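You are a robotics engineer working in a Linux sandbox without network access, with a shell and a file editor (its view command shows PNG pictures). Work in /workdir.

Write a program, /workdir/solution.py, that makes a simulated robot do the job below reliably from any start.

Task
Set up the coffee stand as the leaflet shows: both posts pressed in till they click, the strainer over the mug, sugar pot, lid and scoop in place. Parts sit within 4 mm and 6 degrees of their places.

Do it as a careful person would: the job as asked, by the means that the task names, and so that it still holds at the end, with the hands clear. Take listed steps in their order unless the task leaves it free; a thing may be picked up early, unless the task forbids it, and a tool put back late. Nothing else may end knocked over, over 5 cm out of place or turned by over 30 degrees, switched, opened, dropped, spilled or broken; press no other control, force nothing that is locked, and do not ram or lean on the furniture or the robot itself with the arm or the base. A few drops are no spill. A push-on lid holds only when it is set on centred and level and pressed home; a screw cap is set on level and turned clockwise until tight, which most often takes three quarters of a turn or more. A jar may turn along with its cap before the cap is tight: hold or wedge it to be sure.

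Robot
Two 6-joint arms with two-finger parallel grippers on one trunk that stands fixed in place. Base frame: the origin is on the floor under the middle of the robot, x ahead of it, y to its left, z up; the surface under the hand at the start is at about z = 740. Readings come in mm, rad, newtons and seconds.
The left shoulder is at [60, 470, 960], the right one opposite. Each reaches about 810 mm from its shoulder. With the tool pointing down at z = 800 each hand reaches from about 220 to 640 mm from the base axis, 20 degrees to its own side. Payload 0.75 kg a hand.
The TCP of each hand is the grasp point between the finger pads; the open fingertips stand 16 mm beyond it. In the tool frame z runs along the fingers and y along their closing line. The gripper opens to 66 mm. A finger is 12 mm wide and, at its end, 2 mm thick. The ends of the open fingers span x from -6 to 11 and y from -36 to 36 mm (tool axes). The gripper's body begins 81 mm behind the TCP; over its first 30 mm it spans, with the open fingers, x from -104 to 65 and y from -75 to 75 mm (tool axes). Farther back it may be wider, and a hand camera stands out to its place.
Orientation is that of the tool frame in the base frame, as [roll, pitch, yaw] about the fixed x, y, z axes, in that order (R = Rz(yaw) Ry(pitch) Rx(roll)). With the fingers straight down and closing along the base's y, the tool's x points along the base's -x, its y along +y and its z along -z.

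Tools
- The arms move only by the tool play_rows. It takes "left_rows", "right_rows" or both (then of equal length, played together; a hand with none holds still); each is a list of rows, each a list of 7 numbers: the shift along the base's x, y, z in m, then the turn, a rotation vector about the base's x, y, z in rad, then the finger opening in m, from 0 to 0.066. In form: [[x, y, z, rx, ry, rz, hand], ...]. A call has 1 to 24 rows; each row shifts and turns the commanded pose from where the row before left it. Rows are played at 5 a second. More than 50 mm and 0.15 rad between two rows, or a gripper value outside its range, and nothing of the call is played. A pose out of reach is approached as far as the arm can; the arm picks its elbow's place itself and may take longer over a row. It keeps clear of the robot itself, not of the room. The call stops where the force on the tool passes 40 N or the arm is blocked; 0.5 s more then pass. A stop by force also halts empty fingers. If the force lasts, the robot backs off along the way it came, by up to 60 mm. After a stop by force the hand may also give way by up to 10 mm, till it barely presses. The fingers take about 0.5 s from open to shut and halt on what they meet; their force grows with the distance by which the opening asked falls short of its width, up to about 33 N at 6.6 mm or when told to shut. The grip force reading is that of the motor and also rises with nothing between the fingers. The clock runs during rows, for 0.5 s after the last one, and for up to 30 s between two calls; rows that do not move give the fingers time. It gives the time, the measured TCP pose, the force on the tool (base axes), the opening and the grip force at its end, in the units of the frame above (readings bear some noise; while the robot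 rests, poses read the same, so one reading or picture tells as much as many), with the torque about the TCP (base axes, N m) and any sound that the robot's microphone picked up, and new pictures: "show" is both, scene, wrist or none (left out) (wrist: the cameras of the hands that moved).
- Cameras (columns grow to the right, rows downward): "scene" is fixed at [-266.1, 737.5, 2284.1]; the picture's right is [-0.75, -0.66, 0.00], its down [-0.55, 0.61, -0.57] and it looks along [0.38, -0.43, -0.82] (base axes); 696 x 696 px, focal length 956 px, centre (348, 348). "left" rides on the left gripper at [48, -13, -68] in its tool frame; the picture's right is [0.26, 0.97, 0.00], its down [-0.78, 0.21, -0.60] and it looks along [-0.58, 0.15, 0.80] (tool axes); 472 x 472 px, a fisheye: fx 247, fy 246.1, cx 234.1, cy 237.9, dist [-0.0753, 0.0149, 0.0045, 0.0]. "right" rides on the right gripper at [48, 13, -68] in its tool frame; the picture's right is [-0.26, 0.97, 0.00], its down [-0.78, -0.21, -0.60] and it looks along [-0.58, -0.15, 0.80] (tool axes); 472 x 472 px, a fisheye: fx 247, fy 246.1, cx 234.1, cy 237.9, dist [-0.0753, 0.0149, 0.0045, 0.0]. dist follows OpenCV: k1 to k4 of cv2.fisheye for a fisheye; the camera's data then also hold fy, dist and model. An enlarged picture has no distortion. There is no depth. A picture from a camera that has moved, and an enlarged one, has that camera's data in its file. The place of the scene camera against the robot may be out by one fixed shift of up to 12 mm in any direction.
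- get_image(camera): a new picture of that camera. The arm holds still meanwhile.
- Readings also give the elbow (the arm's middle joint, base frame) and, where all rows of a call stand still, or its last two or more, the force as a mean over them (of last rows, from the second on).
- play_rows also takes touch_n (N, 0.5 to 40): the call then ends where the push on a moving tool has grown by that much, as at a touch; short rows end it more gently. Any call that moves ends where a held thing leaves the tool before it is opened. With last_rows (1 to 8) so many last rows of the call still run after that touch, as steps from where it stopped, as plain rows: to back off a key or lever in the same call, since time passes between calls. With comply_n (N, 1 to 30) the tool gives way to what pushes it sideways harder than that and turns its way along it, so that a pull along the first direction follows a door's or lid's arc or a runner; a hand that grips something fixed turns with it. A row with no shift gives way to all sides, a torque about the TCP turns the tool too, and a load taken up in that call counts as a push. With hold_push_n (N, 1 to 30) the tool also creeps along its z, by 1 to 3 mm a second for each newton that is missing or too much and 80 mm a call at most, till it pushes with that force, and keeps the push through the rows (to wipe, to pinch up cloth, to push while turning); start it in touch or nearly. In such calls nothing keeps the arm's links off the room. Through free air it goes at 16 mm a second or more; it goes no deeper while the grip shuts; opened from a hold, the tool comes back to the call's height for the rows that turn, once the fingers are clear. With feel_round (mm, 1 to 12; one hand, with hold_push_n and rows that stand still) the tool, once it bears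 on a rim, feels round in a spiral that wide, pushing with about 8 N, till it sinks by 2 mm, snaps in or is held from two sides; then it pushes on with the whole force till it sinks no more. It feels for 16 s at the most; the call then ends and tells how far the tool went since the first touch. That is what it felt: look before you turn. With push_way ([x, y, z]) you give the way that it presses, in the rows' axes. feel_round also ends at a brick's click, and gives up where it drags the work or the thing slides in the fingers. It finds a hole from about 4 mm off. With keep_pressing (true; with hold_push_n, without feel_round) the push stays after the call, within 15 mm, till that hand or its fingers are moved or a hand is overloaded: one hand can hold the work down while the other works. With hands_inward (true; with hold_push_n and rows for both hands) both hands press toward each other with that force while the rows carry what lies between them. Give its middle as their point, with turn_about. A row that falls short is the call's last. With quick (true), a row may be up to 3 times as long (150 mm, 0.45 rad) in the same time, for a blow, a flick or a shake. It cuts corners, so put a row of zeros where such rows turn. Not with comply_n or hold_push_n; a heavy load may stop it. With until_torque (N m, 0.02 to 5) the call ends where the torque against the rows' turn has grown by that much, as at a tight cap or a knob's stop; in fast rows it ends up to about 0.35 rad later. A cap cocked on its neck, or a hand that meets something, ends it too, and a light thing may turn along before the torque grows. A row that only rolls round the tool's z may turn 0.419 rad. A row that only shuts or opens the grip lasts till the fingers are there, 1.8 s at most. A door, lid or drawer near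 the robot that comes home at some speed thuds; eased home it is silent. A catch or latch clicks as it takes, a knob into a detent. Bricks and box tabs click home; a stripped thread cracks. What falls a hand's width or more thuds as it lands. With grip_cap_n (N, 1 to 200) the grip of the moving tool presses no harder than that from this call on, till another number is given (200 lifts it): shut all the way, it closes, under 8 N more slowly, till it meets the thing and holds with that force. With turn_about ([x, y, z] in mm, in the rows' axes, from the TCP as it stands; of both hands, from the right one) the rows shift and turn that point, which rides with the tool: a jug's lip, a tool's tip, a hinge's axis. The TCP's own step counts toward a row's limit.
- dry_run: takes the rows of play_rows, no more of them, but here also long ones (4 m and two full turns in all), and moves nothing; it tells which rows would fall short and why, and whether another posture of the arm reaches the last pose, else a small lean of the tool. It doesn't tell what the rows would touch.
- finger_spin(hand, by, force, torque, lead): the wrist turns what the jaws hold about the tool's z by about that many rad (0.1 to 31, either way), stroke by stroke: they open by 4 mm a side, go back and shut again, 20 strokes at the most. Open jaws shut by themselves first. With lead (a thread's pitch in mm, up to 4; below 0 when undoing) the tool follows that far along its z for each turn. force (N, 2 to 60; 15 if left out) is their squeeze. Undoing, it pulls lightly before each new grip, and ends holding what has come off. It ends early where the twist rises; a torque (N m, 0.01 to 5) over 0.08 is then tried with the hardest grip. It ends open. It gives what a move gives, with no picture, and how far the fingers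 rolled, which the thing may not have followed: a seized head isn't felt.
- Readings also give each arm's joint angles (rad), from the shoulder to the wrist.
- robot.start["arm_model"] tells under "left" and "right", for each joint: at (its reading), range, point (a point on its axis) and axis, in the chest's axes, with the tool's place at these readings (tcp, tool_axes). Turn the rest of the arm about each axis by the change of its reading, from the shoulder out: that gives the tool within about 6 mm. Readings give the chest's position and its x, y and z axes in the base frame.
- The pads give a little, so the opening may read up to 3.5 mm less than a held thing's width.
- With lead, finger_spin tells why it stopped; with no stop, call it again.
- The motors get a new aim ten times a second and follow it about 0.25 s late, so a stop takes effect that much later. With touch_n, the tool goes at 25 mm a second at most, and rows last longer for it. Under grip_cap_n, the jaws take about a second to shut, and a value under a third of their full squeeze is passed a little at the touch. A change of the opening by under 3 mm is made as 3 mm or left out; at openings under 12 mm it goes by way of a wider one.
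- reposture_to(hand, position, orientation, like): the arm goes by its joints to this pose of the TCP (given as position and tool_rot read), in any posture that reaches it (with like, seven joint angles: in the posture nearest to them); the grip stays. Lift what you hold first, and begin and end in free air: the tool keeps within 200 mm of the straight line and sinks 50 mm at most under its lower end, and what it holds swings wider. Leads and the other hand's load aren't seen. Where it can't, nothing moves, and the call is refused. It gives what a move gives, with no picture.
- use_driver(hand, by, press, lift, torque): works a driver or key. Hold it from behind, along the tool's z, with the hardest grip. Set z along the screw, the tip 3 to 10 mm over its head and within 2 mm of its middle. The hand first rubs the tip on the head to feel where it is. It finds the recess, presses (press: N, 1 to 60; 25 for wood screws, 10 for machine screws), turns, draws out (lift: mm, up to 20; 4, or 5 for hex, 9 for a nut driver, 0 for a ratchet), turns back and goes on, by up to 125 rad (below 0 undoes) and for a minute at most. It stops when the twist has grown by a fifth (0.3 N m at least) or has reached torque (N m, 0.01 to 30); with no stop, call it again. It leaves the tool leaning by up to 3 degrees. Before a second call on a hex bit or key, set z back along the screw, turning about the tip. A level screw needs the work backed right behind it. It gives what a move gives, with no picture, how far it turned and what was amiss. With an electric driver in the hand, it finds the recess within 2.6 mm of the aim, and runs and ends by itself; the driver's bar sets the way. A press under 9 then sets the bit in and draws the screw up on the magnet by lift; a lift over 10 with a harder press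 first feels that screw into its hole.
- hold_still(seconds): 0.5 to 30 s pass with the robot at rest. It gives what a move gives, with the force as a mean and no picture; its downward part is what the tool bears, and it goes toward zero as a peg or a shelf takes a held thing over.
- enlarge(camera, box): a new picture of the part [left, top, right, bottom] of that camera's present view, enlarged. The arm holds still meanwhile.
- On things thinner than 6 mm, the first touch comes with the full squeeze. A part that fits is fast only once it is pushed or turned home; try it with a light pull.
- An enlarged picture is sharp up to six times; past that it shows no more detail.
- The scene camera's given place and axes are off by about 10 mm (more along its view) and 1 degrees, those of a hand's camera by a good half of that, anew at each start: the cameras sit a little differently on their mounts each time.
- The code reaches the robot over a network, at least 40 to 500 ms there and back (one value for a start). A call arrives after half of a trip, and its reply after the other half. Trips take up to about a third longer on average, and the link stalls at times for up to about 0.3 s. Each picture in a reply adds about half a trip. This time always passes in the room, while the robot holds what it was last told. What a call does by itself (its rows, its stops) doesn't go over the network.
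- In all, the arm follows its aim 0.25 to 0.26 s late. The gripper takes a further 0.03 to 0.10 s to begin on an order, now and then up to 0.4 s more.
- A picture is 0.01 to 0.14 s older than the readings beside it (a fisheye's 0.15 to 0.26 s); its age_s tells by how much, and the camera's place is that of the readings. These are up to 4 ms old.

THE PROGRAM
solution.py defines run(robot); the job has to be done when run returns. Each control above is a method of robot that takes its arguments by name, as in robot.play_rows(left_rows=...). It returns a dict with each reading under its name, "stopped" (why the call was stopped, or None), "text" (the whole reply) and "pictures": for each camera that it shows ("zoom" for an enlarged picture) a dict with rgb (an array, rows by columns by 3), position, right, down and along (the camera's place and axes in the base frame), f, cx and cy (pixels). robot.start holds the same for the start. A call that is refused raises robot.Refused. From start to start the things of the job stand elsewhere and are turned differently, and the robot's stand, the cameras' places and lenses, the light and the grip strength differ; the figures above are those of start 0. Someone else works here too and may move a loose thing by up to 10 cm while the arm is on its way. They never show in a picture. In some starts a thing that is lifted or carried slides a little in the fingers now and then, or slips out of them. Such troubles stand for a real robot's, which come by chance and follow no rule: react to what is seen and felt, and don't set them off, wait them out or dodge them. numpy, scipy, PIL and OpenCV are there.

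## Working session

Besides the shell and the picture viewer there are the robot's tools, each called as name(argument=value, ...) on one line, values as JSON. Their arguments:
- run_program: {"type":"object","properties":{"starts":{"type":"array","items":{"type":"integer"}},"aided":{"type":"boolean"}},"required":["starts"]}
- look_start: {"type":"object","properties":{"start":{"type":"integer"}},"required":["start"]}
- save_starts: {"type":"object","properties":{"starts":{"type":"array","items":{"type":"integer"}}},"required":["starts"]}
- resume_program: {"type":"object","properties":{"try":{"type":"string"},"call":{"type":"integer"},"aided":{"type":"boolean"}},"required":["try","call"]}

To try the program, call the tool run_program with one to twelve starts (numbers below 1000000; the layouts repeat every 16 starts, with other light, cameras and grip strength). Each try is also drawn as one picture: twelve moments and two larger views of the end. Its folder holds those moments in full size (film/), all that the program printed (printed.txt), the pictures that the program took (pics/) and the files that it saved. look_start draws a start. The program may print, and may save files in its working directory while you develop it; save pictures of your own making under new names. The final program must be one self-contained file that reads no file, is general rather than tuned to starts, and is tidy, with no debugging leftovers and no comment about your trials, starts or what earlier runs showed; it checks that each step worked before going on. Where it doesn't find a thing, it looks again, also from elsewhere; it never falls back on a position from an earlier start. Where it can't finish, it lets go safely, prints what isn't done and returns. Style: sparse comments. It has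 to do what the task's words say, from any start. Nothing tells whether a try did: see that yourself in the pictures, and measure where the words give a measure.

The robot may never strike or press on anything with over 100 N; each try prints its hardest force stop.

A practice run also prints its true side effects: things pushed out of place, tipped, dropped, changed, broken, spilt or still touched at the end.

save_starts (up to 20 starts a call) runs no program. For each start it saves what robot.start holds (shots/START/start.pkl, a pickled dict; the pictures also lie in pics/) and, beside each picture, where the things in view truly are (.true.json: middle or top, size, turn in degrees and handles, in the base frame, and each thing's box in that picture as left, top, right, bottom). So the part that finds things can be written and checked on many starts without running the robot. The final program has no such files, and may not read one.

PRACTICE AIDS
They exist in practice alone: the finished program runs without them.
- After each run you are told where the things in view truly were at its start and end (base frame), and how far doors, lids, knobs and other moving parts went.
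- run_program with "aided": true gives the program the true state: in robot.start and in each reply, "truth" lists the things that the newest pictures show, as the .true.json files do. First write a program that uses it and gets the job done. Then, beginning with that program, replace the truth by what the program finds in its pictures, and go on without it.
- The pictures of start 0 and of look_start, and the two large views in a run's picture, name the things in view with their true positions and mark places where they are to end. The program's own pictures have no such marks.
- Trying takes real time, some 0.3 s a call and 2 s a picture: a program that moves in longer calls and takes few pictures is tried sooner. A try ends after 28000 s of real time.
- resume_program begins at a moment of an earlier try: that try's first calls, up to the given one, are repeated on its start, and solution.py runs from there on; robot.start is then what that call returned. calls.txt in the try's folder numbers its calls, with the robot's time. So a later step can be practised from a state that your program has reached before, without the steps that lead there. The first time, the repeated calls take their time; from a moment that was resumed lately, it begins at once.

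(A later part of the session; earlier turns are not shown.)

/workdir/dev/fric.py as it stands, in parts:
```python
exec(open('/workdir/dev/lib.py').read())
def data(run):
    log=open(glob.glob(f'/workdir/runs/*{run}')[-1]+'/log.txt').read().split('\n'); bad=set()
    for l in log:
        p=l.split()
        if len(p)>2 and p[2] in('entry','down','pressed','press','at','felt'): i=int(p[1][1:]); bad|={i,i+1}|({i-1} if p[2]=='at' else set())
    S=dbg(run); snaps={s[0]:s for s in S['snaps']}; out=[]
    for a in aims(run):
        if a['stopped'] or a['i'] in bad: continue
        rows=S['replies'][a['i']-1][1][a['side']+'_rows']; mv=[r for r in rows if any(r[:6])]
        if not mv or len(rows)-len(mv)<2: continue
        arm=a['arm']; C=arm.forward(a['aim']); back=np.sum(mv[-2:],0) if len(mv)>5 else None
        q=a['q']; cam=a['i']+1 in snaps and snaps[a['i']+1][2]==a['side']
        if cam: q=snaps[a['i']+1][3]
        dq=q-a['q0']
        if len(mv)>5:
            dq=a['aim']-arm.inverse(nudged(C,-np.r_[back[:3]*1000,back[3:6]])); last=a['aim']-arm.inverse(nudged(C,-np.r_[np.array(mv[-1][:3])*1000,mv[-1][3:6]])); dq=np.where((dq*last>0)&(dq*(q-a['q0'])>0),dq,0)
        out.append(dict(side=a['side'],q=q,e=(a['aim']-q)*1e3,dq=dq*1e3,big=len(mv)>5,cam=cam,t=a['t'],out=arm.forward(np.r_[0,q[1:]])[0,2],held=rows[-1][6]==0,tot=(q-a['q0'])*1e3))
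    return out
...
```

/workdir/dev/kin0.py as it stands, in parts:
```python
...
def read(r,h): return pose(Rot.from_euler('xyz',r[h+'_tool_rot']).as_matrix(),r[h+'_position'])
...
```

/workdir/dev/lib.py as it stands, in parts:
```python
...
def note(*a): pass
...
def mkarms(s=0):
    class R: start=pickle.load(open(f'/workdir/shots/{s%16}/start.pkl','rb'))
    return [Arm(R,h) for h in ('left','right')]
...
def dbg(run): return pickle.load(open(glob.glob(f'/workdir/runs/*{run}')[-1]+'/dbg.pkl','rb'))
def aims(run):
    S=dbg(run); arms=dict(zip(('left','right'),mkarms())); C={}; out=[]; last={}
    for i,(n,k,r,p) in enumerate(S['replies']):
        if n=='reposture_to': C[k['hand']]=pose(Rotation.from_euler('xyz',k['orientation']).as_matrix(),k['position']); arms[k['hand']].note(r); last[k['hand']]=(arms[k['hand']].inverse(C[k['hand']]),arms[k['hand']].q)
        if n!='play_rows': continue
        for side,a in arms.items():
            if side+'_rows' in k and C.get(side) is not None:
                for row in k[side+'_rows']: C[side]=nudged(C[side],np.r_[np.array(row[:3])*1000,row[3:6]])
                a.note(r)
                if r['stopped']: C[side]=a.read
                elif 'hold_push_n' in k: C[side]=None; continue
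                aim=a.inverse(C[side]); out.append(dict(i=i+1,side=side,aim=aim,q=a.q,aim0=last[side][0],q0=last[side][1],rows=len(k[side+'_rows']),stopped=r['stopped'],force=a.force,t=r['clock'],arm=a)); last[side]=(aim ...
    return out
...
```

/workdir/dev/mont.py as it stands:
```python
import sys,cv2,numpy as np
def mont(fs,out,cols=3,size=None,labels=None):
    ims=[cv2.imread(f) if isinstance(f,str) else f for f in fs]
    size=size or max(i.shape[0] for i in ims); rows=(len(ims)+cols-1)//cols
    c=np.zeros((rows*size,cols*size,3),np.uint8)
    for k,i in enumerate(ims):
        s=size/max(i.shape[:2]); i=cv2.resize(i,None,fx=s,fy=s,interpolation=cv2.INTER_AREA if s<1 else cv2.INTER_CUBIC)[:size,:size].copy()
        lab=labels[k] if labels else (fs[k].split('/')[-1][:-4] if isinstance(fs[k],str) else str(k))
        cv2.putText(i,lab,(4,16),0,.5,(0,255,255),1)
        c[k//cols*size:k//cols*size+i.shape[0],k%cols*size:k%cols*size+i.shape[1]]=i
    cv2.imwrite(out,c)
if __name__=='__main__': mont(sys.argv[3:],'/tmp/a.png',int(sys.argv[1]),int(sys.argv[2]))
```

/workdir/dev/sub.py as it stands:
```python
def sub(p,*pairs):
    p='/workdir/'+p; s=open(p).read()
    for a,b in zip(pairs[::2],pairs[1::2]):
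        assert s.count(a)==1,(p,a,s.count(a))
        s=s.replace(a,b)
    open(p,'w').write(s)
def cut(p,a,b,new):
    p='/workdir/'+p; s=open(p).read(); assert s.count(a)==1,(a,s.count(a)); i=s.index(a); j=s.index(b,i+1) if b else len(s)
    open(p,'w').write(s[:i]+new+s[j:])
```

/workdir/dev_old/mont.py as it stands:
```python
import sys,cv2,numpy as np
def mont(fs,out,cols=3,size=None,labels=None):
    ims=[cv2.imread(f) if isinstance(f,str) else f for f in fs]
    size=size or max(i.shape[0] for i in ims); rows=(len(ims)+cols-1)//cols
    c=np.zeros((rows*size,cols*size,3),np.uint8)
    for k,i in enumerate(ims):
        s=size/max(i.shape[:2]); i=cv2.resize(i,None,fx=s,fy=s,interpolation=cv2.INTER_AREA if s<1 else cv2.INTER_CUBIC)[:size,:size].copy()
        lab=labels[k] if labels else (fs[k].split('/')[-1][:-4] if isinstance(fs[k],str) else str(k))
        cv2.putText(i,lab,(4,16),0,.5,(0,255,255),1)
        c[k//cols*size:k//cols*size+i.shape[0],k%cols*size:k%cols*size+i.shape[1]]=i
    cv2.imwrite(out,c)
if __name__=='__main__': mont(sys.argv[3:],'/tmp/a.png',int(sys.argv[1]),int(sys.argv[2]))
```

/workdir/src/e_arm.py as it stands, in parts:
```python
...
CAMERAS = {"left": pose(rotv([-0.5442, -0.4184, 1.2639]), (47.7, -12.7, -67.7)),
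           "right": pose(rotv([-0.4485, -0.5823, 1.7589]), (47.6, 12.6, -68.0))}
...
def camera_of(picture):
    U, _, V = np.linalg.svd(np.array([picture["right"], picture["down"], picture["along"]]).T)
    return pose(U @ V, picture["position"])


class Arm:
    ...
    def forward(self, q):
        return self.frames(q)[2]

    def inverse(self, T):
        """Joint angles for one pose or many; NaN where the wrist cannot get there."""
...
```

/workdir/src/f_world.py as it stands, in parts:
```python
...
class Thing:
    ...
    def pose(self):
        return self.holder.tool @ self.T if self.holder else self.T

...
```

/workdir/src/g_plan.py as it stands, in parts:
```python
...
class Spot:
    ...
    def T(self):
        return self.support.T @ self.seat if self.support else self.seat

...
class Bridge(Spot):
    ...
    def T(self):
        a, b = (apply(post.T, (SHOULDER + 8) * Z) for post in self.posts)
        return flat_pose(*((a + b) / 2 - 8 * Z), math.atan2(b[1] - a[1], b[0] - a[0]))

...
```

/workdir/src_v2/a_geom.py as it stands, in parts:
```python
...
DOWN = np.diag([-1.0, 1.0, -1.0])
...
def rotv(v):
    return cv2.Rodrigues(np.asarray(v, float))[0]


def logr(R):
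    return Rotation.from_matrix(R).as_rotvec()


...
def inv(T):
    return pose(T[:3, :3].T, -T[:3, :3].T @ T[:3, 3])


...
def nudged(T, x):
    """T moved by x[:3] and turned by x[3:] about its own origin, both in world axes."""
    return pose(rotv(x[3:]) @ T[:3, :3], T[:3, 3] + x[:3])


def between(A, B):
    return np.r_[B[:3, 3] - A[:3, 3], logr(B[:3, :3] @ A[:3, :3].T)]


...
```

```bash
cd /workdir && export OMP_NUM_THREADS=1 OPENBLAS_NUM_THREADS=1 && cat > dev/noise.py <<'E'
exec(open('dev/lib.py').read())
np.set_printoptions(precision=2)
arms=dict(zip(('left','right'),mkarms()))
for run in ['011_start1','012_start16','012_start26','012_start27','012_start31']:
    S=dbg(run); R=S['replies']
    for side,a in arms.items():
        L=[]
        for i,(n,k,r,p) in enumerate(R):
            if n=='enlarge' and k['camera']==side and R[i-1][0]=='play_rows':
                a.note(R[i-1][2]); T=inv(a.read)@camera_of(p['zoom']); L.append(np.r_[T[:3,3],logr(T[:3,:3])*1e3])
        L=np.array(L); print(run,side,len(L),np.median(L,0),1.48*np.median(np.abs(L-np.median(L,0)),0),'first',L[0]-np.median(L,0))
for s in range(3):
    st=pickle.load(open(f'/workdir/shots/{s}/start.pkl','rb'))
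    for side,a in arms.items():
        a.note(st); T=inv(a.read)@camera_of(st['pictures'][side]); print(s,side,np.r_[T[:3,3],logr(T[:3,:3])*1e3])
print(R[100][2]); print([ (n,list(r)) for n,k,r,p in R if n=='enlarge'][0], [p for n,k,r,p in R if n=='enlarge'][40])
E
python3 dev/noise.py
```

```text
011_start1 left 82 [  47.33  -12.25  -67.73 -543.62 -418.83 1263.44] [0.31 0.26 0.2  1.16 0.77 0.64] first [-0.28  0.   -0.24  1.47  0.3  -0.1 ]
011_start1 right 33 [  44.39   11.55  -65.22 -447.78 -582.51 1758.51] [0.55 0.98 0.24 0.88 0.77 0.8 ] first [ 0.2   0.79 -0.16 -0.28 -0.57  0.82]
012_start16 left 68 [  47.58  -12.36  -67.89 -542.8  -419.09 1264.03] [0.57 0.29 0.26 1.45 2.68 0.78] first [-0.14  0.56  0.3   0.25  0.69  0.35]
012_start16 right 59 [  46.69   11.66  -68.24 -448.38 -581.45 1760.08] [0.24 0.66 0.28 2.66 1.   1.06] first [ 0.33  2.16 -0.52  3.58 -2.11 -2.35]
012_start26 left 83 [  47.6   -12.38  -67.78 -544.59 -418.26 1263.41] [0.28 0.19 0.23 0.9  1.28 0.84] first [-0.04 -0.07  0.05  0.69 -0.57 -0.88]
012_start26 right 10 [  47.89   13.16  -68.34 -449.51 -581.92 1757.99] [0.37 0.28 0.1  0.35 0.63 0.27] first [-0.66  0.12 -0.13  1.41 -1.23  0.01]
012_start27 left 82 [  47.46  -12.52  -67.73 -544.79 -417.47 1264.05] [0.3  0.28 0.22 1.74 2.37 1.02] first [-0.01  0.39 -0.15 -0.49 -1.85 -0.29]
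012_start27 right 35 [  47.01   12.98  -68.03 -449.25 -582.18 1758.85] [0.73 0.72 0.19 2.72 1.97 0.69] first [-0.25  0.07 -0.24 -1.73  1.17 -0.21]
012_start31 left 59 [  47.81  -12.71  -67.88 -543.02 -418.39 1264.09] [0.3  0.29 0.21 0.8  0.92 0.69] first [ 0.32  0.24  0.32  0.72 -0.16  0.88]
012_start31 right 92 [  47.09   13.38  -67.95 -447.91 -582.37 1759.85] [0.75 0.41 0.44 1.04 1.08 0.64] first [ 1.29 -0.89 -0.01  0.62  0.02 -0.28]
0 left [  47.62  -13.09  -68.08 -544.44 -414.93 1265.23]
0 right [  47.96   11.45  -68.49 -448.2  -579.18 1760.36]
1 left [  47.13  -12.39  -67.79 -543.6  -419.8  1263.07]
1 right [  43.85   12.26  -65.6  -446.63 -583.98 1757.7 ]
2 left [  48.31  -12.75  -67.54 -542.81 -417.98 1261.47]
2 right [  49.     12.39  -68.67 -447.68 -581.76 1757.59]
{'stopped': None, 'text': "clock: 195.5\nleft_position: [311.9, 496.1, 1149.4]\nleft_tool_rot: [3.138, 0.011, -3.04]\nleft_contact_force: [0.0, 0.8, 0.7]\nleft_mean force: [0.21, -0.09, -0.05]\nleft_wrist_torque: [-0.01, -0.01, -0.01]\nleft_opening: 66.1\nleft_gripper_force: 0.1\nleft_joint angles: [-0.101, -0.314, 0.0, 1.597, -0.003, 1.85, -0.002]\nleft_elbow: [24.1, 466.0, 1264.3]\nright_position: [425.2, -250.4, 772.6]\nright_tool_rot: [3.141, -0.206, -2.606]\nright_contact_force: [-4.0, -3.0, 2.3]\nright_mean force: [-4.86, -3.3, 1.88]\nright_wrist_torque: [0.02, 0.08, 0.01]\nright_opening: 30.1\nright_gripper_force: 0.0\nright_joint angles: [0.541, 0.675, 0.0, 1.576, 0.0, 1.096, 0.003]\nright_elbow: [259.8, -349.0, 1157.1]\nright joints allow a turn about the tool's z of: [2.967, -2.967]\nchest position: [-0.1, 0.0, 960.0]\nchest axes: [[1.0, 0.0, 0.0], [0.0, 1.0, 0.0], [0.0, 0.0, 1.0]]", 'clock': 195.5, 'left_position': [311.9, 496.1, 1149.4], 'left_tool_rot': [3.138, 0.011, -3.04], 'left_contact_force':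 [0.0, 0.8, 0.7], 'left_mean force': [0.21, -0.09, -0.05], 'left_wrist_torque': [-0.01, -0.01, -0.01], 'left_opening': 66.1, 'left_gripper_force': 0.1, 'left_joint angles': [-0.101, -0.314, 0.0, 1.597, -0.003, 1.85, -0.002], 'left_elbow': [24.1, 466.0, 1264.3], 'right_position': [425.2, -250.4, 772.6], 'right_tool_rot': [3.141, -0.206, -2.606], 'right_contact_force': [-4.0, -3.0, 2.3], 'right_mean force': [-4.86, -3.3, 1.88], 'right_wrist_torque': [0.02, 0.08, 0.01], 'right_opening': 30.1, 'right_gripper_force': 0.0, 'right_joint angles': [0.541, 0.675, 0.0, 1.576, 0.0, 1.096, 0.003], 'right_elbow': [259.8, -349.0, 1157.1], "right joints allow a turn about the tool's z of": [2.967, -2.967], 'chest position': [-0.1, 0.0, 960.0], 'chest axes': [[1.0, 0.0, 0.0], [0.0, 1.0, 0.0], [0.0, 0.0, 1.0]], 'truth': [{'name': 'stand base', 'centre': [410.0, 34.0, 752.0], 'size': [236.0, 112.0, 24.0], 'yaw': -167.0, 'tilt': 0, 'foot_top_z': [740.0, 764.0]}, {'name': 'coffee scoop', 'centre': [395.0, 166.0, 746.0], 'size': [30.0, 12.0, 104.0], 'yaw': -99.0, 'tilt': 90, 'foot_top_z': [740.0, 752.0]}, {'name': 'enamel mug', 'centre': [442.0, 53.0, 786.0], 'size': [55.0, 75.0, 56.0], 'yaw': -166.0, 'tilt': 0, 'foot_top_z': [758.0, 814.0]}, {'name': 'sugar pot', 'centre': [327.0, 32.0, 781.0], 'size': [49.0, 49.0, 46.0], 'yaw': -66.0, 'tilt': 0, 'foot_top_z': [758.0, 804.0]}, {'name': 'sugar pot lid', 'centre': [420.0, -252.0, 753.0], 'size': [50.0, 50.0, 26.0], 'yaw': -179.0, 'tilt': 0, 'foot_top_z': [740.0, 766.0]}, {'name': 'ring yoke', 'centre': [610.0, 65.0, 746.0], 'size': [152.0, 78.0, 12.0], 'yaw': 103.0, 'tilt': 0, 'foot_top_z': [740.0, 752.0]}, {'name': 'flannel strainer', 'centre': [597.0, -245.0, 796.0], 'size': [68.0, 116.0, 73.0], 'yaw': -49.0, 'tilt': 0, 'foot_top_z': [760.0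, 833.0]}, {'name': 'turned post', 'centre': [639.0, 356.0, 827.0], 'size': [22.0, 22.0, 158.0], 'yaw': -85.0, 'tilt': 0, 'foot_top_z': [748.0, 906.0]}, {'name': 'turned post', 'centre': [644.0, 296.0, 827.0], 'size': [22.0, 22.0, 158.0], 'yaw': -85.0, 'tilt': 0, 'foot_top_z': [748.0, 906.0]}, {'name': 'strainer beaker', 'centre': [615.0, -229.0, 780.0], 'size': [64.0, 64.0, 80.0], 'yaw': -119.0, 'tilt': 0, 'foot_top_z': [740.0, 820.0]}, {'name': 'coffee stand leaflet', 'centre': [823.0, -50.0, 873.0], 'size': [420.0, 193.0, 265.0], 'yaw': -84.0, 'tilt': 0, 'foot_top_z': [740.0, 1005.0]}]}
('enlarge', ['stopped', 'text', '0.99 times; it has an f, cx and cy of its own', 'truth']) {'zoom': {'position': array([ 390.2, -255.8,  872.6]), 'right': array([-0.28,  0.96, -0.06]), 'down': array([0.86, 0.28, 0.42]), 'along': array([ 0.42,  0.07, -0.91]), 'f': 649.1, 'cx': 272.1, 'cy': 417.8, 'age_s': 0.172}}
```

```bash
cd /workdir && export OMP_NUM_THREADS=1 OPENBLAS_NUM_THREADS=1 && cat > dev/noise.py <<'E'
exec(open('dev/lib.py').read())
np.set_printoptions(precision=2)
arms=dict(zip(('left','right'),mkarms()))
S=dbg('012_start16'); R=S['replies']; a=arms['left']
P=[]
for n,k,r,p in R[70:200]:
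    if n=='play_rows' and 'right_rows' in k: a.note(r); P.append(np.r_[a.read[:3,3],logr(a.read[:3,:3]@DOWN)*1e3])
P=np.array(P); print('parked',P.std(0)); print(P[:6]-P.mean(0))
a=arms['right']; lens=pose(rotv(np.array([-448.38,-581.45,1760.08])/1e3),(46.69,11.66,-68.24))
last=None
for i,(n,k,r,p) in enumerate(R):
    if n=='play_rows' and 'right_rows' in k: a.note(r); T=a.read; rows=k['right_rows']; tag=f'rows{len(rows)} rest{sum(not any(x[:6]) for x in rows)}'
    elif n=='enlarge' and k['camera']=='right': T=camera_of(p['zoom'])@inv(lens); tag='cam'
    else: continue
    if tag=='cam' and (i<26 or 58<i<112): print(i+1,ltag,between(last,T)*[1,1,1,1e3,1e3,1e3],(a.inverse(T)-a.inverse(last))*1e3)
    last,ltag=T,tag
E
python3 dev/noise.py
```

```text
parked [0.2  0.09 0.26 0.5  1.3  0.99]
[[-0.63  0.05  0.89  0.87 -2.92  0.83]
 [-0.53  0.05  0.79  0.87 -2.92  0.83]
 [-0.53  0.05  0.69  0.87 -2.92  0.83]
 [-0.43 -0.05  0.59  0.87 -2.92  0.83]
 [-0.43 -0.15  0.59  0.87 -2.92  0.83]
 [-0.43 -0.15  0.49  0.87 -2.92  0.83]]
17 rows10 rest4 [-0.35  1.94  0.54 -3.79  1.24  1.51] [ 9.95  2.03 -3.55 -2.6   3.5   8.52]
18 cam [-0.1   0.   -0.   -0.01  0.04  0.1 ] [ 0.12 -0.29  0.26 -0.    0.07  0.02]
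20 rows12 rest4 [-0.66  1.96  0.33 -2.9  -0.45  0.61] [ 5.94 -1.13  0.51 -3.34  0.56  5.29]
21 cam [ 0.12  0.    0.02  0.09 -0.34 -0.04] [-0.05  0.19 -0.32  0.03 -0.22 -0.02]
23 rows13 rest4 [-1.05  1.5   0.06 -2.63  1.06  0.74] [ 4.15  3.2  -5.61 -1.36  4.91  3.26]
25 rows11 rest4 [-1.03  1.45  0.08 -1.67 -0.37 -0.04] [ 4.41  3.27 -4.84 -0.56  2.65  4.57]
60 rows18 rest4 [-0.52  1.65 -0.21 -2.81 -0.28  0.37] [ 4.05 -0.88  2.   -5.06 -1.81  5.09]
61 cam [ 0.11  0.    0.12  0.05 -0.33  0.04] [-0.03  0.12 -0.55  0.02  0.1  -0.06]
63 rows8 rest4 [-0.95  1.91 -0.31 -2.91  1.36  0.02] [ 4.66 -1.09  2.4  -6.68 -0.77  8.09]
65 rows9 rest3 [-0.53  1.77 -0.06 -2.5  -0.52  0.02] [ 4.11 -1.    2.03 -5.76 -2.14  6.73]
70 rows9 rest3 [-0.39  1.92 -0.05 -2.41 -0.85 -0.33] [ 4.37 -0.58  1.22 -5.94 -2.12  7.3 ]
72 rows23 rest4 [ 0.14  0.13 -0.14 -0.39  1.69  0.77] [-0.36  2.22 -3.36  0.52  2.94 -0.12]
73 cam [-0.11 -0.01 -0.   -0.17  0.14  0.13] [ 0.15 -0.12  0.24 -0.02  0.08  0.06]
75 rows8 rest3 [ 0.29 -0.   -0.01 -0.53  1.84 -0.14] [-0.75  1.82 -3.2   0.43  3.13  0.53]
79 rows5 rest3 [-0.13  0.33 -0.12 -1.41  0.45  0.8 ] [ 0.82  1.78 -3.22 -1.14  2.34  1.67]
83 rows6 rest3 [-0.06  0.05 -0.2  -0.79  0.8   0.27] [ 0.13  1.17 -1.51 -0.22  1.37  0.59]
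86 rows5 rest3 [ 0.11  0.28 -0.04 -0.15  1.87  0.52] [-0.22  2.3  -3.98  0.69  3.28  0.35]
89 rows5 rest3 [-0.19  0.06 -0.09 -0.11  1.45 -0.99] [-0.02  0.39 -0.07  1.06  0.45  0.75]
93 rows5 rest3 [ 0.08  0.14 -0.06 -0.42  1.49  0.29] [-0.22  1.68 -2.81  0.33  2.55  0.44]
96 rows5 rest3 [-0.06  0.08 -0.13 -0.44  0.21 -0.59] [ 0.23  0.39 -0.33 -0.11 -0.01  0.95]
98 rows4 rest3 [ 0.21  0.26 -0.08 -0.79  1.69  0.55] [-0.21  2.66 -4.7  -0.05  3.79  0.95]
100 rows5 rest3 [ 0.02  0.12  0.19 -1.53  0.49  1.78] [ 0.38  1.39 -3.64 -1.59  3.73  0.99]
103 rows5 rest3 [ 0.15  0.27 -0.11 -1.95  1.13  1.29] [ 0.32  3.   -5.69 -1.54  4.62  1.86]
106 rows5 rest3 [-0.06  0.21 -0.27  0.15  1.6   0.22] [-0.09  1.74 -1.99  1.08  1.47 -0.21]
110 rows5 rest3 [ 0.07  0.17 -0.05 -0.46  0.97  0.44] [-0.02  1.51 -2.66 -0.03  2.17  0.51]
```

```bash
cd /workdir && export OMP_NUM_THREADS=1 OPENBLAS_NUM_THREADS=1 && cat > dev/noise.py <<'E'
exec(open('dev/lib.py').read())
np.set_printoptions(precision=1)
arms=dict(zip(('left','right'),mkarms()))
for s in sorted(map(int,os.listdir('shots'))):
    st=pickle.load(open(f'/workdir/shots/{s}/start.pkl','rb')); o=[]
    for side,a in arms.items():
        a.note(st); T=inv(CAMERAS[side])@inv(a.read)@camera_of(st['pictures'][side]); o.append(np.r_[T[:3,3],logr(T[:3,:3])*1e3])
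        T=between(a.forward(np.delete(st[side+'_joint angles'],2)),a.read)*[1,1,1,1e3,1e3,1e3]; o.append(T[:3])
    print(s,*o)
E
python3 dev/noise.py
```

```text
0 [-0.4  0.2 -0.3  1.9  2.2  1.8] [0.5 0.6 0.3] [-1.2  0.2 -0.4  2.4  1.1  1.3] [-0.3 -0.4 -0.4]
1 [ 0.2  0.6  0.3 -0.4 -1.  -1.1] [-0.3  0.2 -0. ] [ 0.6  1.5  4.1 -0.3 -1.7 -1.8] [-0.7 -0.5 -0.1]
2 [ 0.1 -0.6 -0.2  1.1  0.4 -2.6] [-0.  -0.3  0.4] [-0.6 -0.6 -1.3  0.7  0.2 -1.5] [-0.2 -0.4 -0.1]
3 [-0.1 -0.3 -0.1 -0.9  0.3 -0.1] [-0.3 -0.1  0.2] [-0.6 -0.7 -0.9 -1.2 -1.2  0.1] [-0.2 -0.5 -0.3]
4 [ 0.   0.5  0.4 -0.3 -1.2  0.3] [-0.   0.5 -0.2] [ 0.4  0.9  0.2 -0.5 -1.9  0.8] [-0.3 -0.3 -0.3]
5 [ 0.1  0.1 -0.1  0.4 -0.7 -0.7] [-0.3  0.2  0.3] [ 0.8 -0.3 -0.4  0.3 -2.  -1.3] [-0.6 -0.3  0.4]
6 [ 0.2 -2.7 -0.1  0.  -0.3  0.8] [-0.7  0.2  0.2] [-0.1 -0.7 -0.6  0.6 -0.5  1.8] [-0.3 -0.3  0.7]
7 [ 0.3  0.6  0.3 -0.6 -2.1  1.2] [ 0.   0.5 -0.2] [ 0.9  0.3  0.1 -1.2 -0.7  2.1] [-0.3  0.   0.4]
8 [-0.4  0.3 -0.  -0.3  2.4 -0.4] [-0.2 -0.3 -0.2] [-1.3  0.6 -0.2  0.1  1.9 -0.2] [-0.4 -0.4 -0.1]
9 [ 0.2 -0.3  0.   0.8 -0.2  0.8] [0.3 0.3 0.3] [-0.5 -0.7 -0.9  0.3  0.1 -0.9] [ 0.  -0.4  0.1]
10 [ 0.6  0.1  0.1 -0.4  0.6 -1.5] [-0.4  0.2 -0.1] [ 0.7 -0.8 -0.8 -0.5  1.6 -0.5] [-0.  -0.1  0. ]
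11 [-0.6  0.1  0.5 -1.1  1.4 -0.2] [0.  0.3 0.1] [-1.2  0.4 -0.3  0.7  2.4 -0.5] [-0.2 -0.6 -0.1]
12 [-0.3  0.4  0.4  1.6 -1.1 -0.5] [-0.6  0.2  0.5] [-0.1  1.   0.5  1.6 -2.1 -1.3] [-0.5 -0.3 -0.2]
13 [-0.1  0.1 -0.1 -0.1 -0.1  0.7] [-0.3  0.1  0.2] [ 0.2 -0.7 -0.8 -1.4 -0.1 -0.4] [ 0.1 -0.6  0.1]
14 [ 0.5  0.5  0.3 -1.4 -0.4  1.7] [-0.   0.1  0. ] [ 0.8  1.   0.3 -0.3  1.7  1.9] [-0.1  0.2  0.7]
15 [-0.2  0.4  0.1  0.1 -0.1 -0.4] [-0.1  0.3  0.4] [-0.3  0.8  0.5 -1.3  1.   0.5] [-0.3 -0.4 -0.1]
```

```bash
cd /workdir && export OMP_NUM_THREADS=1 OPENBLAS_NUM_THREADS=1 && python3 - <<'E'
exec(open('dev/sub.py').read())
sub('dev/lib.py',"""                aim=a.inverse(C[side]); out""","""                nxt=S['replies'][i+1] if i+1<len(S['replies']) else [0]; cam=nxt[0]=='enlarge' and nxt[1]['camera']==side
                if cam: bias[side]=between(a.read,camera_of(nxt[3]['zoom'])@inv(CAMERAS[side]))
                a.q=a.inverse(nudged(a.read,bias.get(side,np.zeros(6))))
                aim=a.inverse(C[side]); out""","C={}; out=[]; last={}","C={}; out=[]; last={}; bias={}","force=a.force,","cam=cam,force=a.force,")
sub('dev/fric.py',"""cam=a['i']+1 in snaps and snaps[a['i']+1][2]==a['side']
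        if cam: q=snaps[a['i']+1][3]""","cam=a['cam']","'011_start1',","")
E
python3 dev/fric.py; python3 -c "
exec(open('dev/lib.py').read())
np.set_printoptions(precision=1)
for x in aims('012_start16'):
    if 145<x['t']<185 or 432<x['t']<455:
        a=x['arm']; d=between(a.forward(x['q0']),a.forward(x['q']))
        print(x['i'],x['rows'],int(x['cam']),'daim',(x['aim']-x['aim0'])*1e3,'dq',(x['q']-x['q0'])*1e3,'e',(x['aim']-x['q'])*1e3)
"
```

```text
J 0 256 [ 0.   2.2  0.5 -0.2] res 2.46 cam 2.51
    1.0/-0.4 -0.2/1.5 -2.3/0.5 1.6/0.3 1.5/-0.3 -1.3/-0.7 1.6/-1.0 -0.2/0.4 -1.0/-0.5 -2.3/0.2 res 2.07
J 1 614 [  1.  -17.  -16.2  -1.5   4.9  11.    7.6   0.5  -0.   -0.9] res 4.12 cam 4.06
    -0.2/-0.8 -1.4/1.1 1.0/-0.5 0.9/0.5 0.9/0.3 -2.4/-0.8 -1.8/1.1 0.1/-0.5 -1.6/0.5 0.6/0.4 2.9/-0.6 res 3.87
J 2 645 [-0.6 -3.8 -5.6  8.2 -3.9 -1.5  1.6  0. ] res 6.99 cam 6.64
    -3.1/2.1 2.8/-1.3 -1.9/0.0 1.4/1.9 -4.5/-0.5 7.2/-1.1 0.8/-1.4 -0.5/0.4 3.3/0.5 0.9/-0.5 -2.6/-0.4 res 6.08
J 3 288 [ 0.8  7.8  0.4  0.2  1.6 -1.3] res 4.21 cam 3.74
    1.3/-0.8 0.1/2.7 -0.6/0.2 -1.1/-1.0 0.2/-0.1 2.1/0.1 -2.6/1.8 -1.5/-1.6 -1.7/0.5 res 3.49
J 4 597 [-0.9 -0.   1.5 -1.5  2.2  0.7] res 6.04 cam 5.72
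    1.8/1.0 -0.8/-0.8 2.0/1.4 0.5/0.0 2.1/0.7 -6.2/-1.8 0.0/-0.7 0.4/0.5 -1.0/-0.2 -2.0/-0.8 0.7/-0.0 res 5.78
J 5 438 [-0.2 -0.1  2.9  0.6] res 4.82 cam 4.51
    2.3/0.0 -0.4/-0.3 1.6/-0.4 2.0/-1.6 -3.1/1.5 1.4/-0.7 -1.4/0.7 -1.6/2.7 -0.6/-1.4 -2.0/0.2 res 4.21
77 6 0 daim [ -6.3 -47.6  -0.   -0.    0.    0. ] dq [-2.3 -4.7 -7.5  0.8  6.6  0.1] e [ -4.3 -53.9   2.8   8.3 -10.   -9.3]
78 5 1 daim [ 5.6 42.8  0.1  0.   0.   0. ] dq [ 1.3 -0.3  0.7  1.5 -4.6 -2.3] e [ -0.1 -10.8   2.2   6.9  -5.4  -7. ]
80 6 0 daim [ -5.6 -35.8  -7.3  -0.    0.    0. ] dq [-2.   0.2 -6.9  0.7 -2.9 -5.4] e [ -3.7 -46.8   1.8   6.1  -2.5  -1.6]
81 7 0 daim [ 6.9 -4.9 16.1  0.  -0.   0. ] dq [ 2.7 -0.7  5.  -0.4  1.8  5.2] e [  0.5 -50.9  12.9   6.5  -4.2  -6.8]
82 6 1 daim [ 0.  -0.1  4.5 -0.   0.   0. ] dq [ 0.4 -1.8 14.5  0.2 -3.3 -0.4] e [  0.2 -49.2   2.9   6.4  -1.   -6.4]
84 7 0 daim [ -5.   67.  -36.1   0.   -0.   -0. ] dq [ -2.   21.5 -35.7   4.4   9.   -8.2] e [ -2.9  -3.7   2.5   2.  -10.    1.8]
85 5 1 daim [ -0.  -52.3   5.7   0.    0.    0. ] dq [-1.1 -1.8  0.9 -0.5 -0.7  4. ] e [ -1.8 -54.1   7.3   2.4  -9.3  -2.2]
87 4 0 daim [  1.3 -18.   32.5   8.4  -7.  -10.1] dq [ -0.8 -22.6  34.5   0.7 -13.6  -6.1] e [  0.4 -49.6   5.2  10.1  -2.7  -6.2]
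88 5 1 daim [ 3.5 -0.   3.5  0.  -0.  -0. ] dq [ 3.1 -3.2  4.6 -0.1 -0.7  1.7] e [  0.7 -46.5   4.1  10.2  -1.9  -7.9]
90 5 0 daim [ -6.4   5.5 -11.   -0.    0.    0. ] dq [-3.1 -2.1 -5.2  4.   2.  -5.7] e [ -2.6 -38.9  -1.7   6.2  -4.   -2.2]
91 6 0 daim [ 4.8 39.4  6.9  0.  -0.  -0. ] dq [ 2.7  9.8  0.6 -0.5  0.5 -0.2] e [-0.4 -9.3  4.6  6.7 -4.5 -2. ]
92 5 1 daim [ -5.2 -39.3   2.   -0.    0.    0. ] dq [-2.   0.5  0.3 -0.3  0.6  1.5] e [ -3.7 -49.1   6.3   7.1  -5.1  -3.5]
94 7 0 daim [ -0.8  63.1 -34.5   0.    0.    0. ] dq [ -0.9  15.  -27.2   2.2   1.8   1.9] e [-3.6 -1.  -1.   4.8 -6.9 -5.4]
95 5 1 daim [  0.  -52.9  10.5  -0.   -0.    0. ] dq [-0.  -1.2  1.5 -3.2 -0.9 -1.2] e [ -3.6 -52.7   7.9   8.   -6.1  -4.2]
97 4 1 daim [ -0.4 -12.   19.   -4.2   7.7   1.7] dq [ -0.6 -12.2  18.1  -0.9   6.4   1.2] e [ -3.4 -52.4   8.8   4.7  -4.8  -3.7]
99 5 1 daim [ -1.2   7.7 -14.9  -0.    0.    0. ] dq [-0.3 -2.1 -2.1  0.3  1.8 -0.7] e [ -4.3 -42.7  -4.    4.3  -6.5  -2.9]
101 8 0 daim [ -0.4  64.  -29.7   0.   -0.   -0. ] dq [ -0.9  22.2 -32.    0.    1.9   4.4] e [-3.8 -0.9 -1.7  4.3 -8.4 -7.4]
102 5 1 daim [  0.  -51.6   6.3   0.    0.    0. ] dq [-0.8 -0.2  0.7  1.  -3.1 -1.4] e [ -3.  -52.3   4.    3.3  -5.3  -5.9]
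253 8 1 daim [  1.3  42.6  35.4  -8.  -63.1 -53.1] dq [  1.3  53.5  10.9  -7.1 -45.1 -40.7] e [  4.7  -9.4   2.1   2.3 -12.   -0.7]
255 4 1 daim [  3.1  10.4   3.6   8.8 -13.2  -6.6] dq [  3.3  11.6   5.7   7.6 -18.3 -11.4] e [  4.5 -10.6  -0.    3.5  -6.8   4. ]
257 5 0 daim [  0.  -40.9  -4.8  -0.    0.    0. ] dq [ 0.4 -0.5  0.9  0.1 -0.6 -0.1] e [  4.2 -51.   -5.8   3.4  -6.3   4.1]
258 5 0 daim [-6.6 -3.5  5.6  0.  -0.  -0. ] dq [-2.7 -4.  12.6  1.3 -7.4 -6.8] e [  0.3 -50.5 -12.8   2.1   1.2  10.9]
259 5 1 daim [ 6.3 -5.2  6.6 -0.   0.   0. ] dq [ 0.6 -9.  10.1  0.4 -4.9  1.2] e [  5.9 -46.7 -16.3   1.7   6.1   9.7]
261 7 0 daim [  0.3  67.  -25.7   0.   -0.   -0. ] dq [  1.4  20.3 -25.8  -0.5   4.6   9.1] e [  4.9  -0.  -16.2   2.2   1.5   0.5]
262 6 1 daim [  0.  -59.2  10.3   0.    0.    0. ] dq [  0.4 -14.1  13.2   0.4  -4.4  -7.6] e [  4.5 -45.1 -19.1   1.9   5.9   8.1]
264 5 0 daim [ 0.  -2.5  5.1  0.   0.   0. ] dq [ 0.3 -2.8  3.8  0.2 -1.  -0.6] e [  4.1 -44.9 -17.9   1.7   6.9   8.7]
265 5 0 daim [-5.  -2.2  5.1  0.  -0.  -0. ] dq [ 0.1 -2.7 -4.9 -1.9  5.   5.8] e [ -0.9 -44.4  -7.9   3.5   1.8   2.9]
266 6 1 daim [ 0.  45.9 -2.1  0.   0.   0. ] dq [-0.4  9.6 -4.9 -0.   2.7 -3. ] e [-0.5 -8.  -5.1  3.5 -0.9  5.9]
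```

```bash
cd /workdir && export OMP_NUM_THREADS=1 OPENBLAS_NUM_THREADS=1 && python3 -c "
exec(open('dev/lib.py').read())
np.set_printoptions(precision=1)
R=dbg('012_start16')['replies']
for x in aims('012_start16'):
    if 432<x['t']<470:
        a=x['arm']; r=R[x['i']-1][2]; J=np.delete(r[x['side']+'_joint angles'],2); rows=np.array(R[x['i']-1][1][x['side']+'_rows'])
        print(x['i'],'aim',x['aim']*1e3,'e',(x['aim']-J)*1e3,'dpose',between(a.forward(J),a.forward(x['aim']))*[1,1,1,1e3,1e3,1e3],'last',rows[np.abs(rows[:,:6]).sum(1)>0][-1,:6]*1e3)
print(R[257][2]['text'])
"
```

```text
253 aim [ 701.3 1034.1  822.3  793.6 1426.4 1357.3] e [  3.3 -12.9   9.3   4.6 -13.6  -3.7] dpose [  0.   -2.9   4.8 -11.6 -10.8   4.7] last [ 0.   0.  -4.2  0.7 -1.2  0.6]
255 aim [ 704.3 1044.5  825.9  802.5 1413.2 1350.7] e [  2.3 -14.5   6.9   4.5  -8.8  -0.3] dpose [  0.3  -2.6   6.5 -10.8  -9.1   4.8] last [-1.4 -2.3 -6.2 -4.6  4.   3.9]
257 aim [ 704.3 1003.7  821.1  802.5 1413.2 1350.7] e [  2.3 -54.3   2.1   6.5  -7.8  -0.3] dpose [  4.4  -6.4  30.9 -41.  -41.1   4.6] last [-0.6  0.5  0.4  1.2  1.4  0. ]
258 aim [ 697.7 1000.2  826.7  802.5 1413.2 1350.7] e [ -2.3 -53.8  -2.3   4.5  -0.8   4.7] dpose [  6.3  -4.4  31.7 -37.3 -38.3   7.4] last [0.2 0.9 0.5 0.9 1.1 1.4]
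259 aim [ 704.   995.   833.3  802.5 1413.2 1350.7] e [  4.  -50.   -9.7   3.5   5.2   6.7] dpose [  3.3  -6.5  31.7 -36.3 -36.6  -1.9] last [-0.8 -0.3  1.8 -1.  -1.2 -1.3]
261 aim [ 704.4 1062.   807.6  802.5 1413.2 1350.7] e [ 4.4 -4.  -9.4  3.5 -0.8 -0.3] dpose [ -0.   -3.8   5.3 -11.6  -8.8  -2.9] last [-0.1 -0.3 -2.9  1.6  1.9 -0.5]
262 aim [ 704.4 1002.9  817.9  802.5 1413.2 1350.7] e [  2.4 -48.1 -13.1   3.5   5.2   4.7] dpose [  4.5  -6.3  31.7 -38.3 -38.8  -1.6] last [-0.2  0.1  2.1 -1.2 -1.4 -0. ]
264 aim [ 704.4 1000.3  822.9  802.5 1413.2 1350.7] e [  2.4 -48.7 -11.1   3.5   5.2   4.7] dpose [  4.2  -6.1  31.4 -37.4 -37.6  -1.6] last [-1.1  0.9 -0.2  2.9  3.4 -0. ]
265 aim [ 699.4  998.1  828.   802.5 1413.2 1350.7] e [ -2.6 -48.9   1.    6.5  -0.8  -0.3] dpose [  5.3  -3.6  28.3 -36.  -33.3   4.8] last [-0.3  0.9 -0.4  2.1  2.5  0.8]
266 aim [ 699.4 1044.1  825.9  802.5 1413.2 1350.7] e [-2.6 -9.9 -0.1  4.5 -1.8  3.7] dpose [ 2.3 -0.8  6.2 -8.4 -4.3  7.8] last [-0.4  0.3 -1.6  2.1  2.5 -0. ]
268 aim [ 704.8 1005.6  819.6  802.5 1413.2 1350.7] e [  1.8 -48.4  -7.4   4.5   3.2   4.7] dpose [  4.1  -5.7  30.3 -36.2 -35.3   0.6] last [-0.6  0.1  0.5  0.6  0.7 -0.5]
269 aim [ 698.5 1000.1  827.1  802.5 1413.2 1350.7] e [ -1.5 -53.9  -1.9   3.5   3.2   4.7] dpose [  5.3  -4.1  31.7 -35.2 -36.1   3.6] last [0.4 1.  1.5 0.  0.  1.7]
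270 aim [ 704.   998.1  829.5  802.5 1413.2 1350.7] e [  2.  -53.9   0.5   4.5   1.2  -3.3] dpose [  3.4  -5.3  31.1 -39.1 -38.9  -3.9] last [-0.8  0.1  0.9  0.5  0.5 -0.8]
272 aim [ 704.  1063.8  802.9  802.5 1413.2 1350.7] e [  1.   -2.2 -10.1   3.5   1.2  -3.3] dpose [  1.1  -2.4   4.5 -11.8  -8.1  -3.1] last [-0.   0.  -2.7  1.8  2.2 -0. ]
273 aim [ 704.  1001.2  823.1  802.5 1413.2 1350.7] e [  1.  -57.8   8.1   8.5  -7.8  -5.3] dpose [  4.2  -5.6  31.5 -43.3 -40.6   3. ] last [-0.1  0.1  1.7 -0.9 -1.1  0. ]
275 aim [ 689.5  986.1  859.3  822.3 1395.4 1311.9] e [ -3.5 -58.9  13.3  10.3  -9.6  -9.1] dpose [  5.8  -3.7  30.8 -43.8 -40.1   6.9] last [  3.8   4.6   0.5 -24.8  -3.9   5. ]
277 aim [ 695.5 1037.4  834.5  822.3 1395.4 1311.9] e [  2.5 -13.6   0.5   7.3  -2.6  -2.1] dpose [  0.1  -3.1   8.5 -15.4  -8.4   0.1] last [-0.2 -0.9 -0.7 -0.7 -0.8 -1.4]
clock: 441.1
left_position: [399.8, -0.0, 822.8]
left_tool_rot: [3.079, -0.787, -2.272]
left_contact_force: [4.4, -3.1, -3.5]
left_mean force: [6.81, -5.51, -3.13]
left_wrist_torque: [0.03, -0.01, -0.08]
left_opening: 10.6
left_gripper_force: 33.4
left_joint angles: [0.7, 1.054, 0.0, 0.829, 0.798, 1.414, 1.346]
left_elbow: [282.0, 283.1, 1056.1]
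right_position: [317.2, -496.0, 1142.0]
right_tool_rot: [-3.14, -0.009, 3.044]
right_contact_force: [0.1, 0.0, -0.1]
right_mean force: [-0.04, 0.09, -0.21]
right_wrist_torque: [-0.03, -0.01, 0.02]
right_opening: 29.4
right_gripper_force: 0.0
right_joint angles: [-0.098, -0.293, 0.0, 1.604, -0.002, 1.84, -0.002]
right_elbow: [30.0, -467.1, 1264.2]
left joints allow a turn about the tool's z of: [4.363, -1.571]
chest position: [-0.1, -0.2, 960.0]
chest axes: [[1.0, 0.0, 0.0], [0.0, 1.0, 0.0], [0.0, 0.0, 1.0]]
```

```bash
cd /workdir && export OMP_NUM_THREADS=1 OPENBLAS_NUM_THREADS=1 && sed -n 257,259p runs/012_start16/calls.txt | cut -c1-600; for d in 3 4; do sed "s/for row in k\[side+'_rows'\]: /for row in np.round(k[side+'_rows'],$d): /" dev/lib.py > /tmp/lib.py; sed 's#/workdir/dev/lib.py#/tmp/lib.py#' dev/fric.py > /tmp/fric.py; python3 /tmp/fric.py | grep '^J'; done
```

```text
257 439.4 s play_rows
258 441.1 s play_rows
259 442.9 s play_rows
J 0 256 [-2.1  1.9  1.1 -1. ] res 4.99 cam 4.82
J 1 611 [  2.2 -19.4 -15.1   2.4  10.3  10.7   3.8  -2.3  -2.3   0.3] res 11.07 cam 10.66
J 2 645 [ -9.3   0.8   3.2   4.6   6.2 -11.1  -2.9   0.4] res 22.51 cam 20.84
J 3 288 [1.4 7.3 0.2 0.1 1.7 2.1] res 7.65 cam 6.73
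J 4 597 [  0.8 -11.9   4.4  -7.4  -0.8   1.8] res 17.9 cam 16.95
J 5 438 [-3.3  0.6  2.8 -4.1] res 10.28 cam 9.42
J 0 256 [-0.   2.1  0.6 -0.2] res 2.18 cam 2.03
J 1 613 [  2.9 -18.2 -17.2  -1.6   5.6  10.1   7.7   0.2  -0.1  -0.8] res 3.86 cam 3.72
J 2 645 [-2.2 -1.9 -3.7  8.8 -4.6 -1.4  1.5 -0.6] res 6.12 cam 5.74
J 3 288 [ 0.8  8.4  0.4 -0.   1.5 -1.2] res 4.41 cam 3.71
J 4 597 [-1.3 -2.1  1.7 -2.   1.8  1. ] res 5.91 cam 5.32
J 5 438 [-0.2 -0.1  3.   0.2] res 4.69 cam 4.15
```

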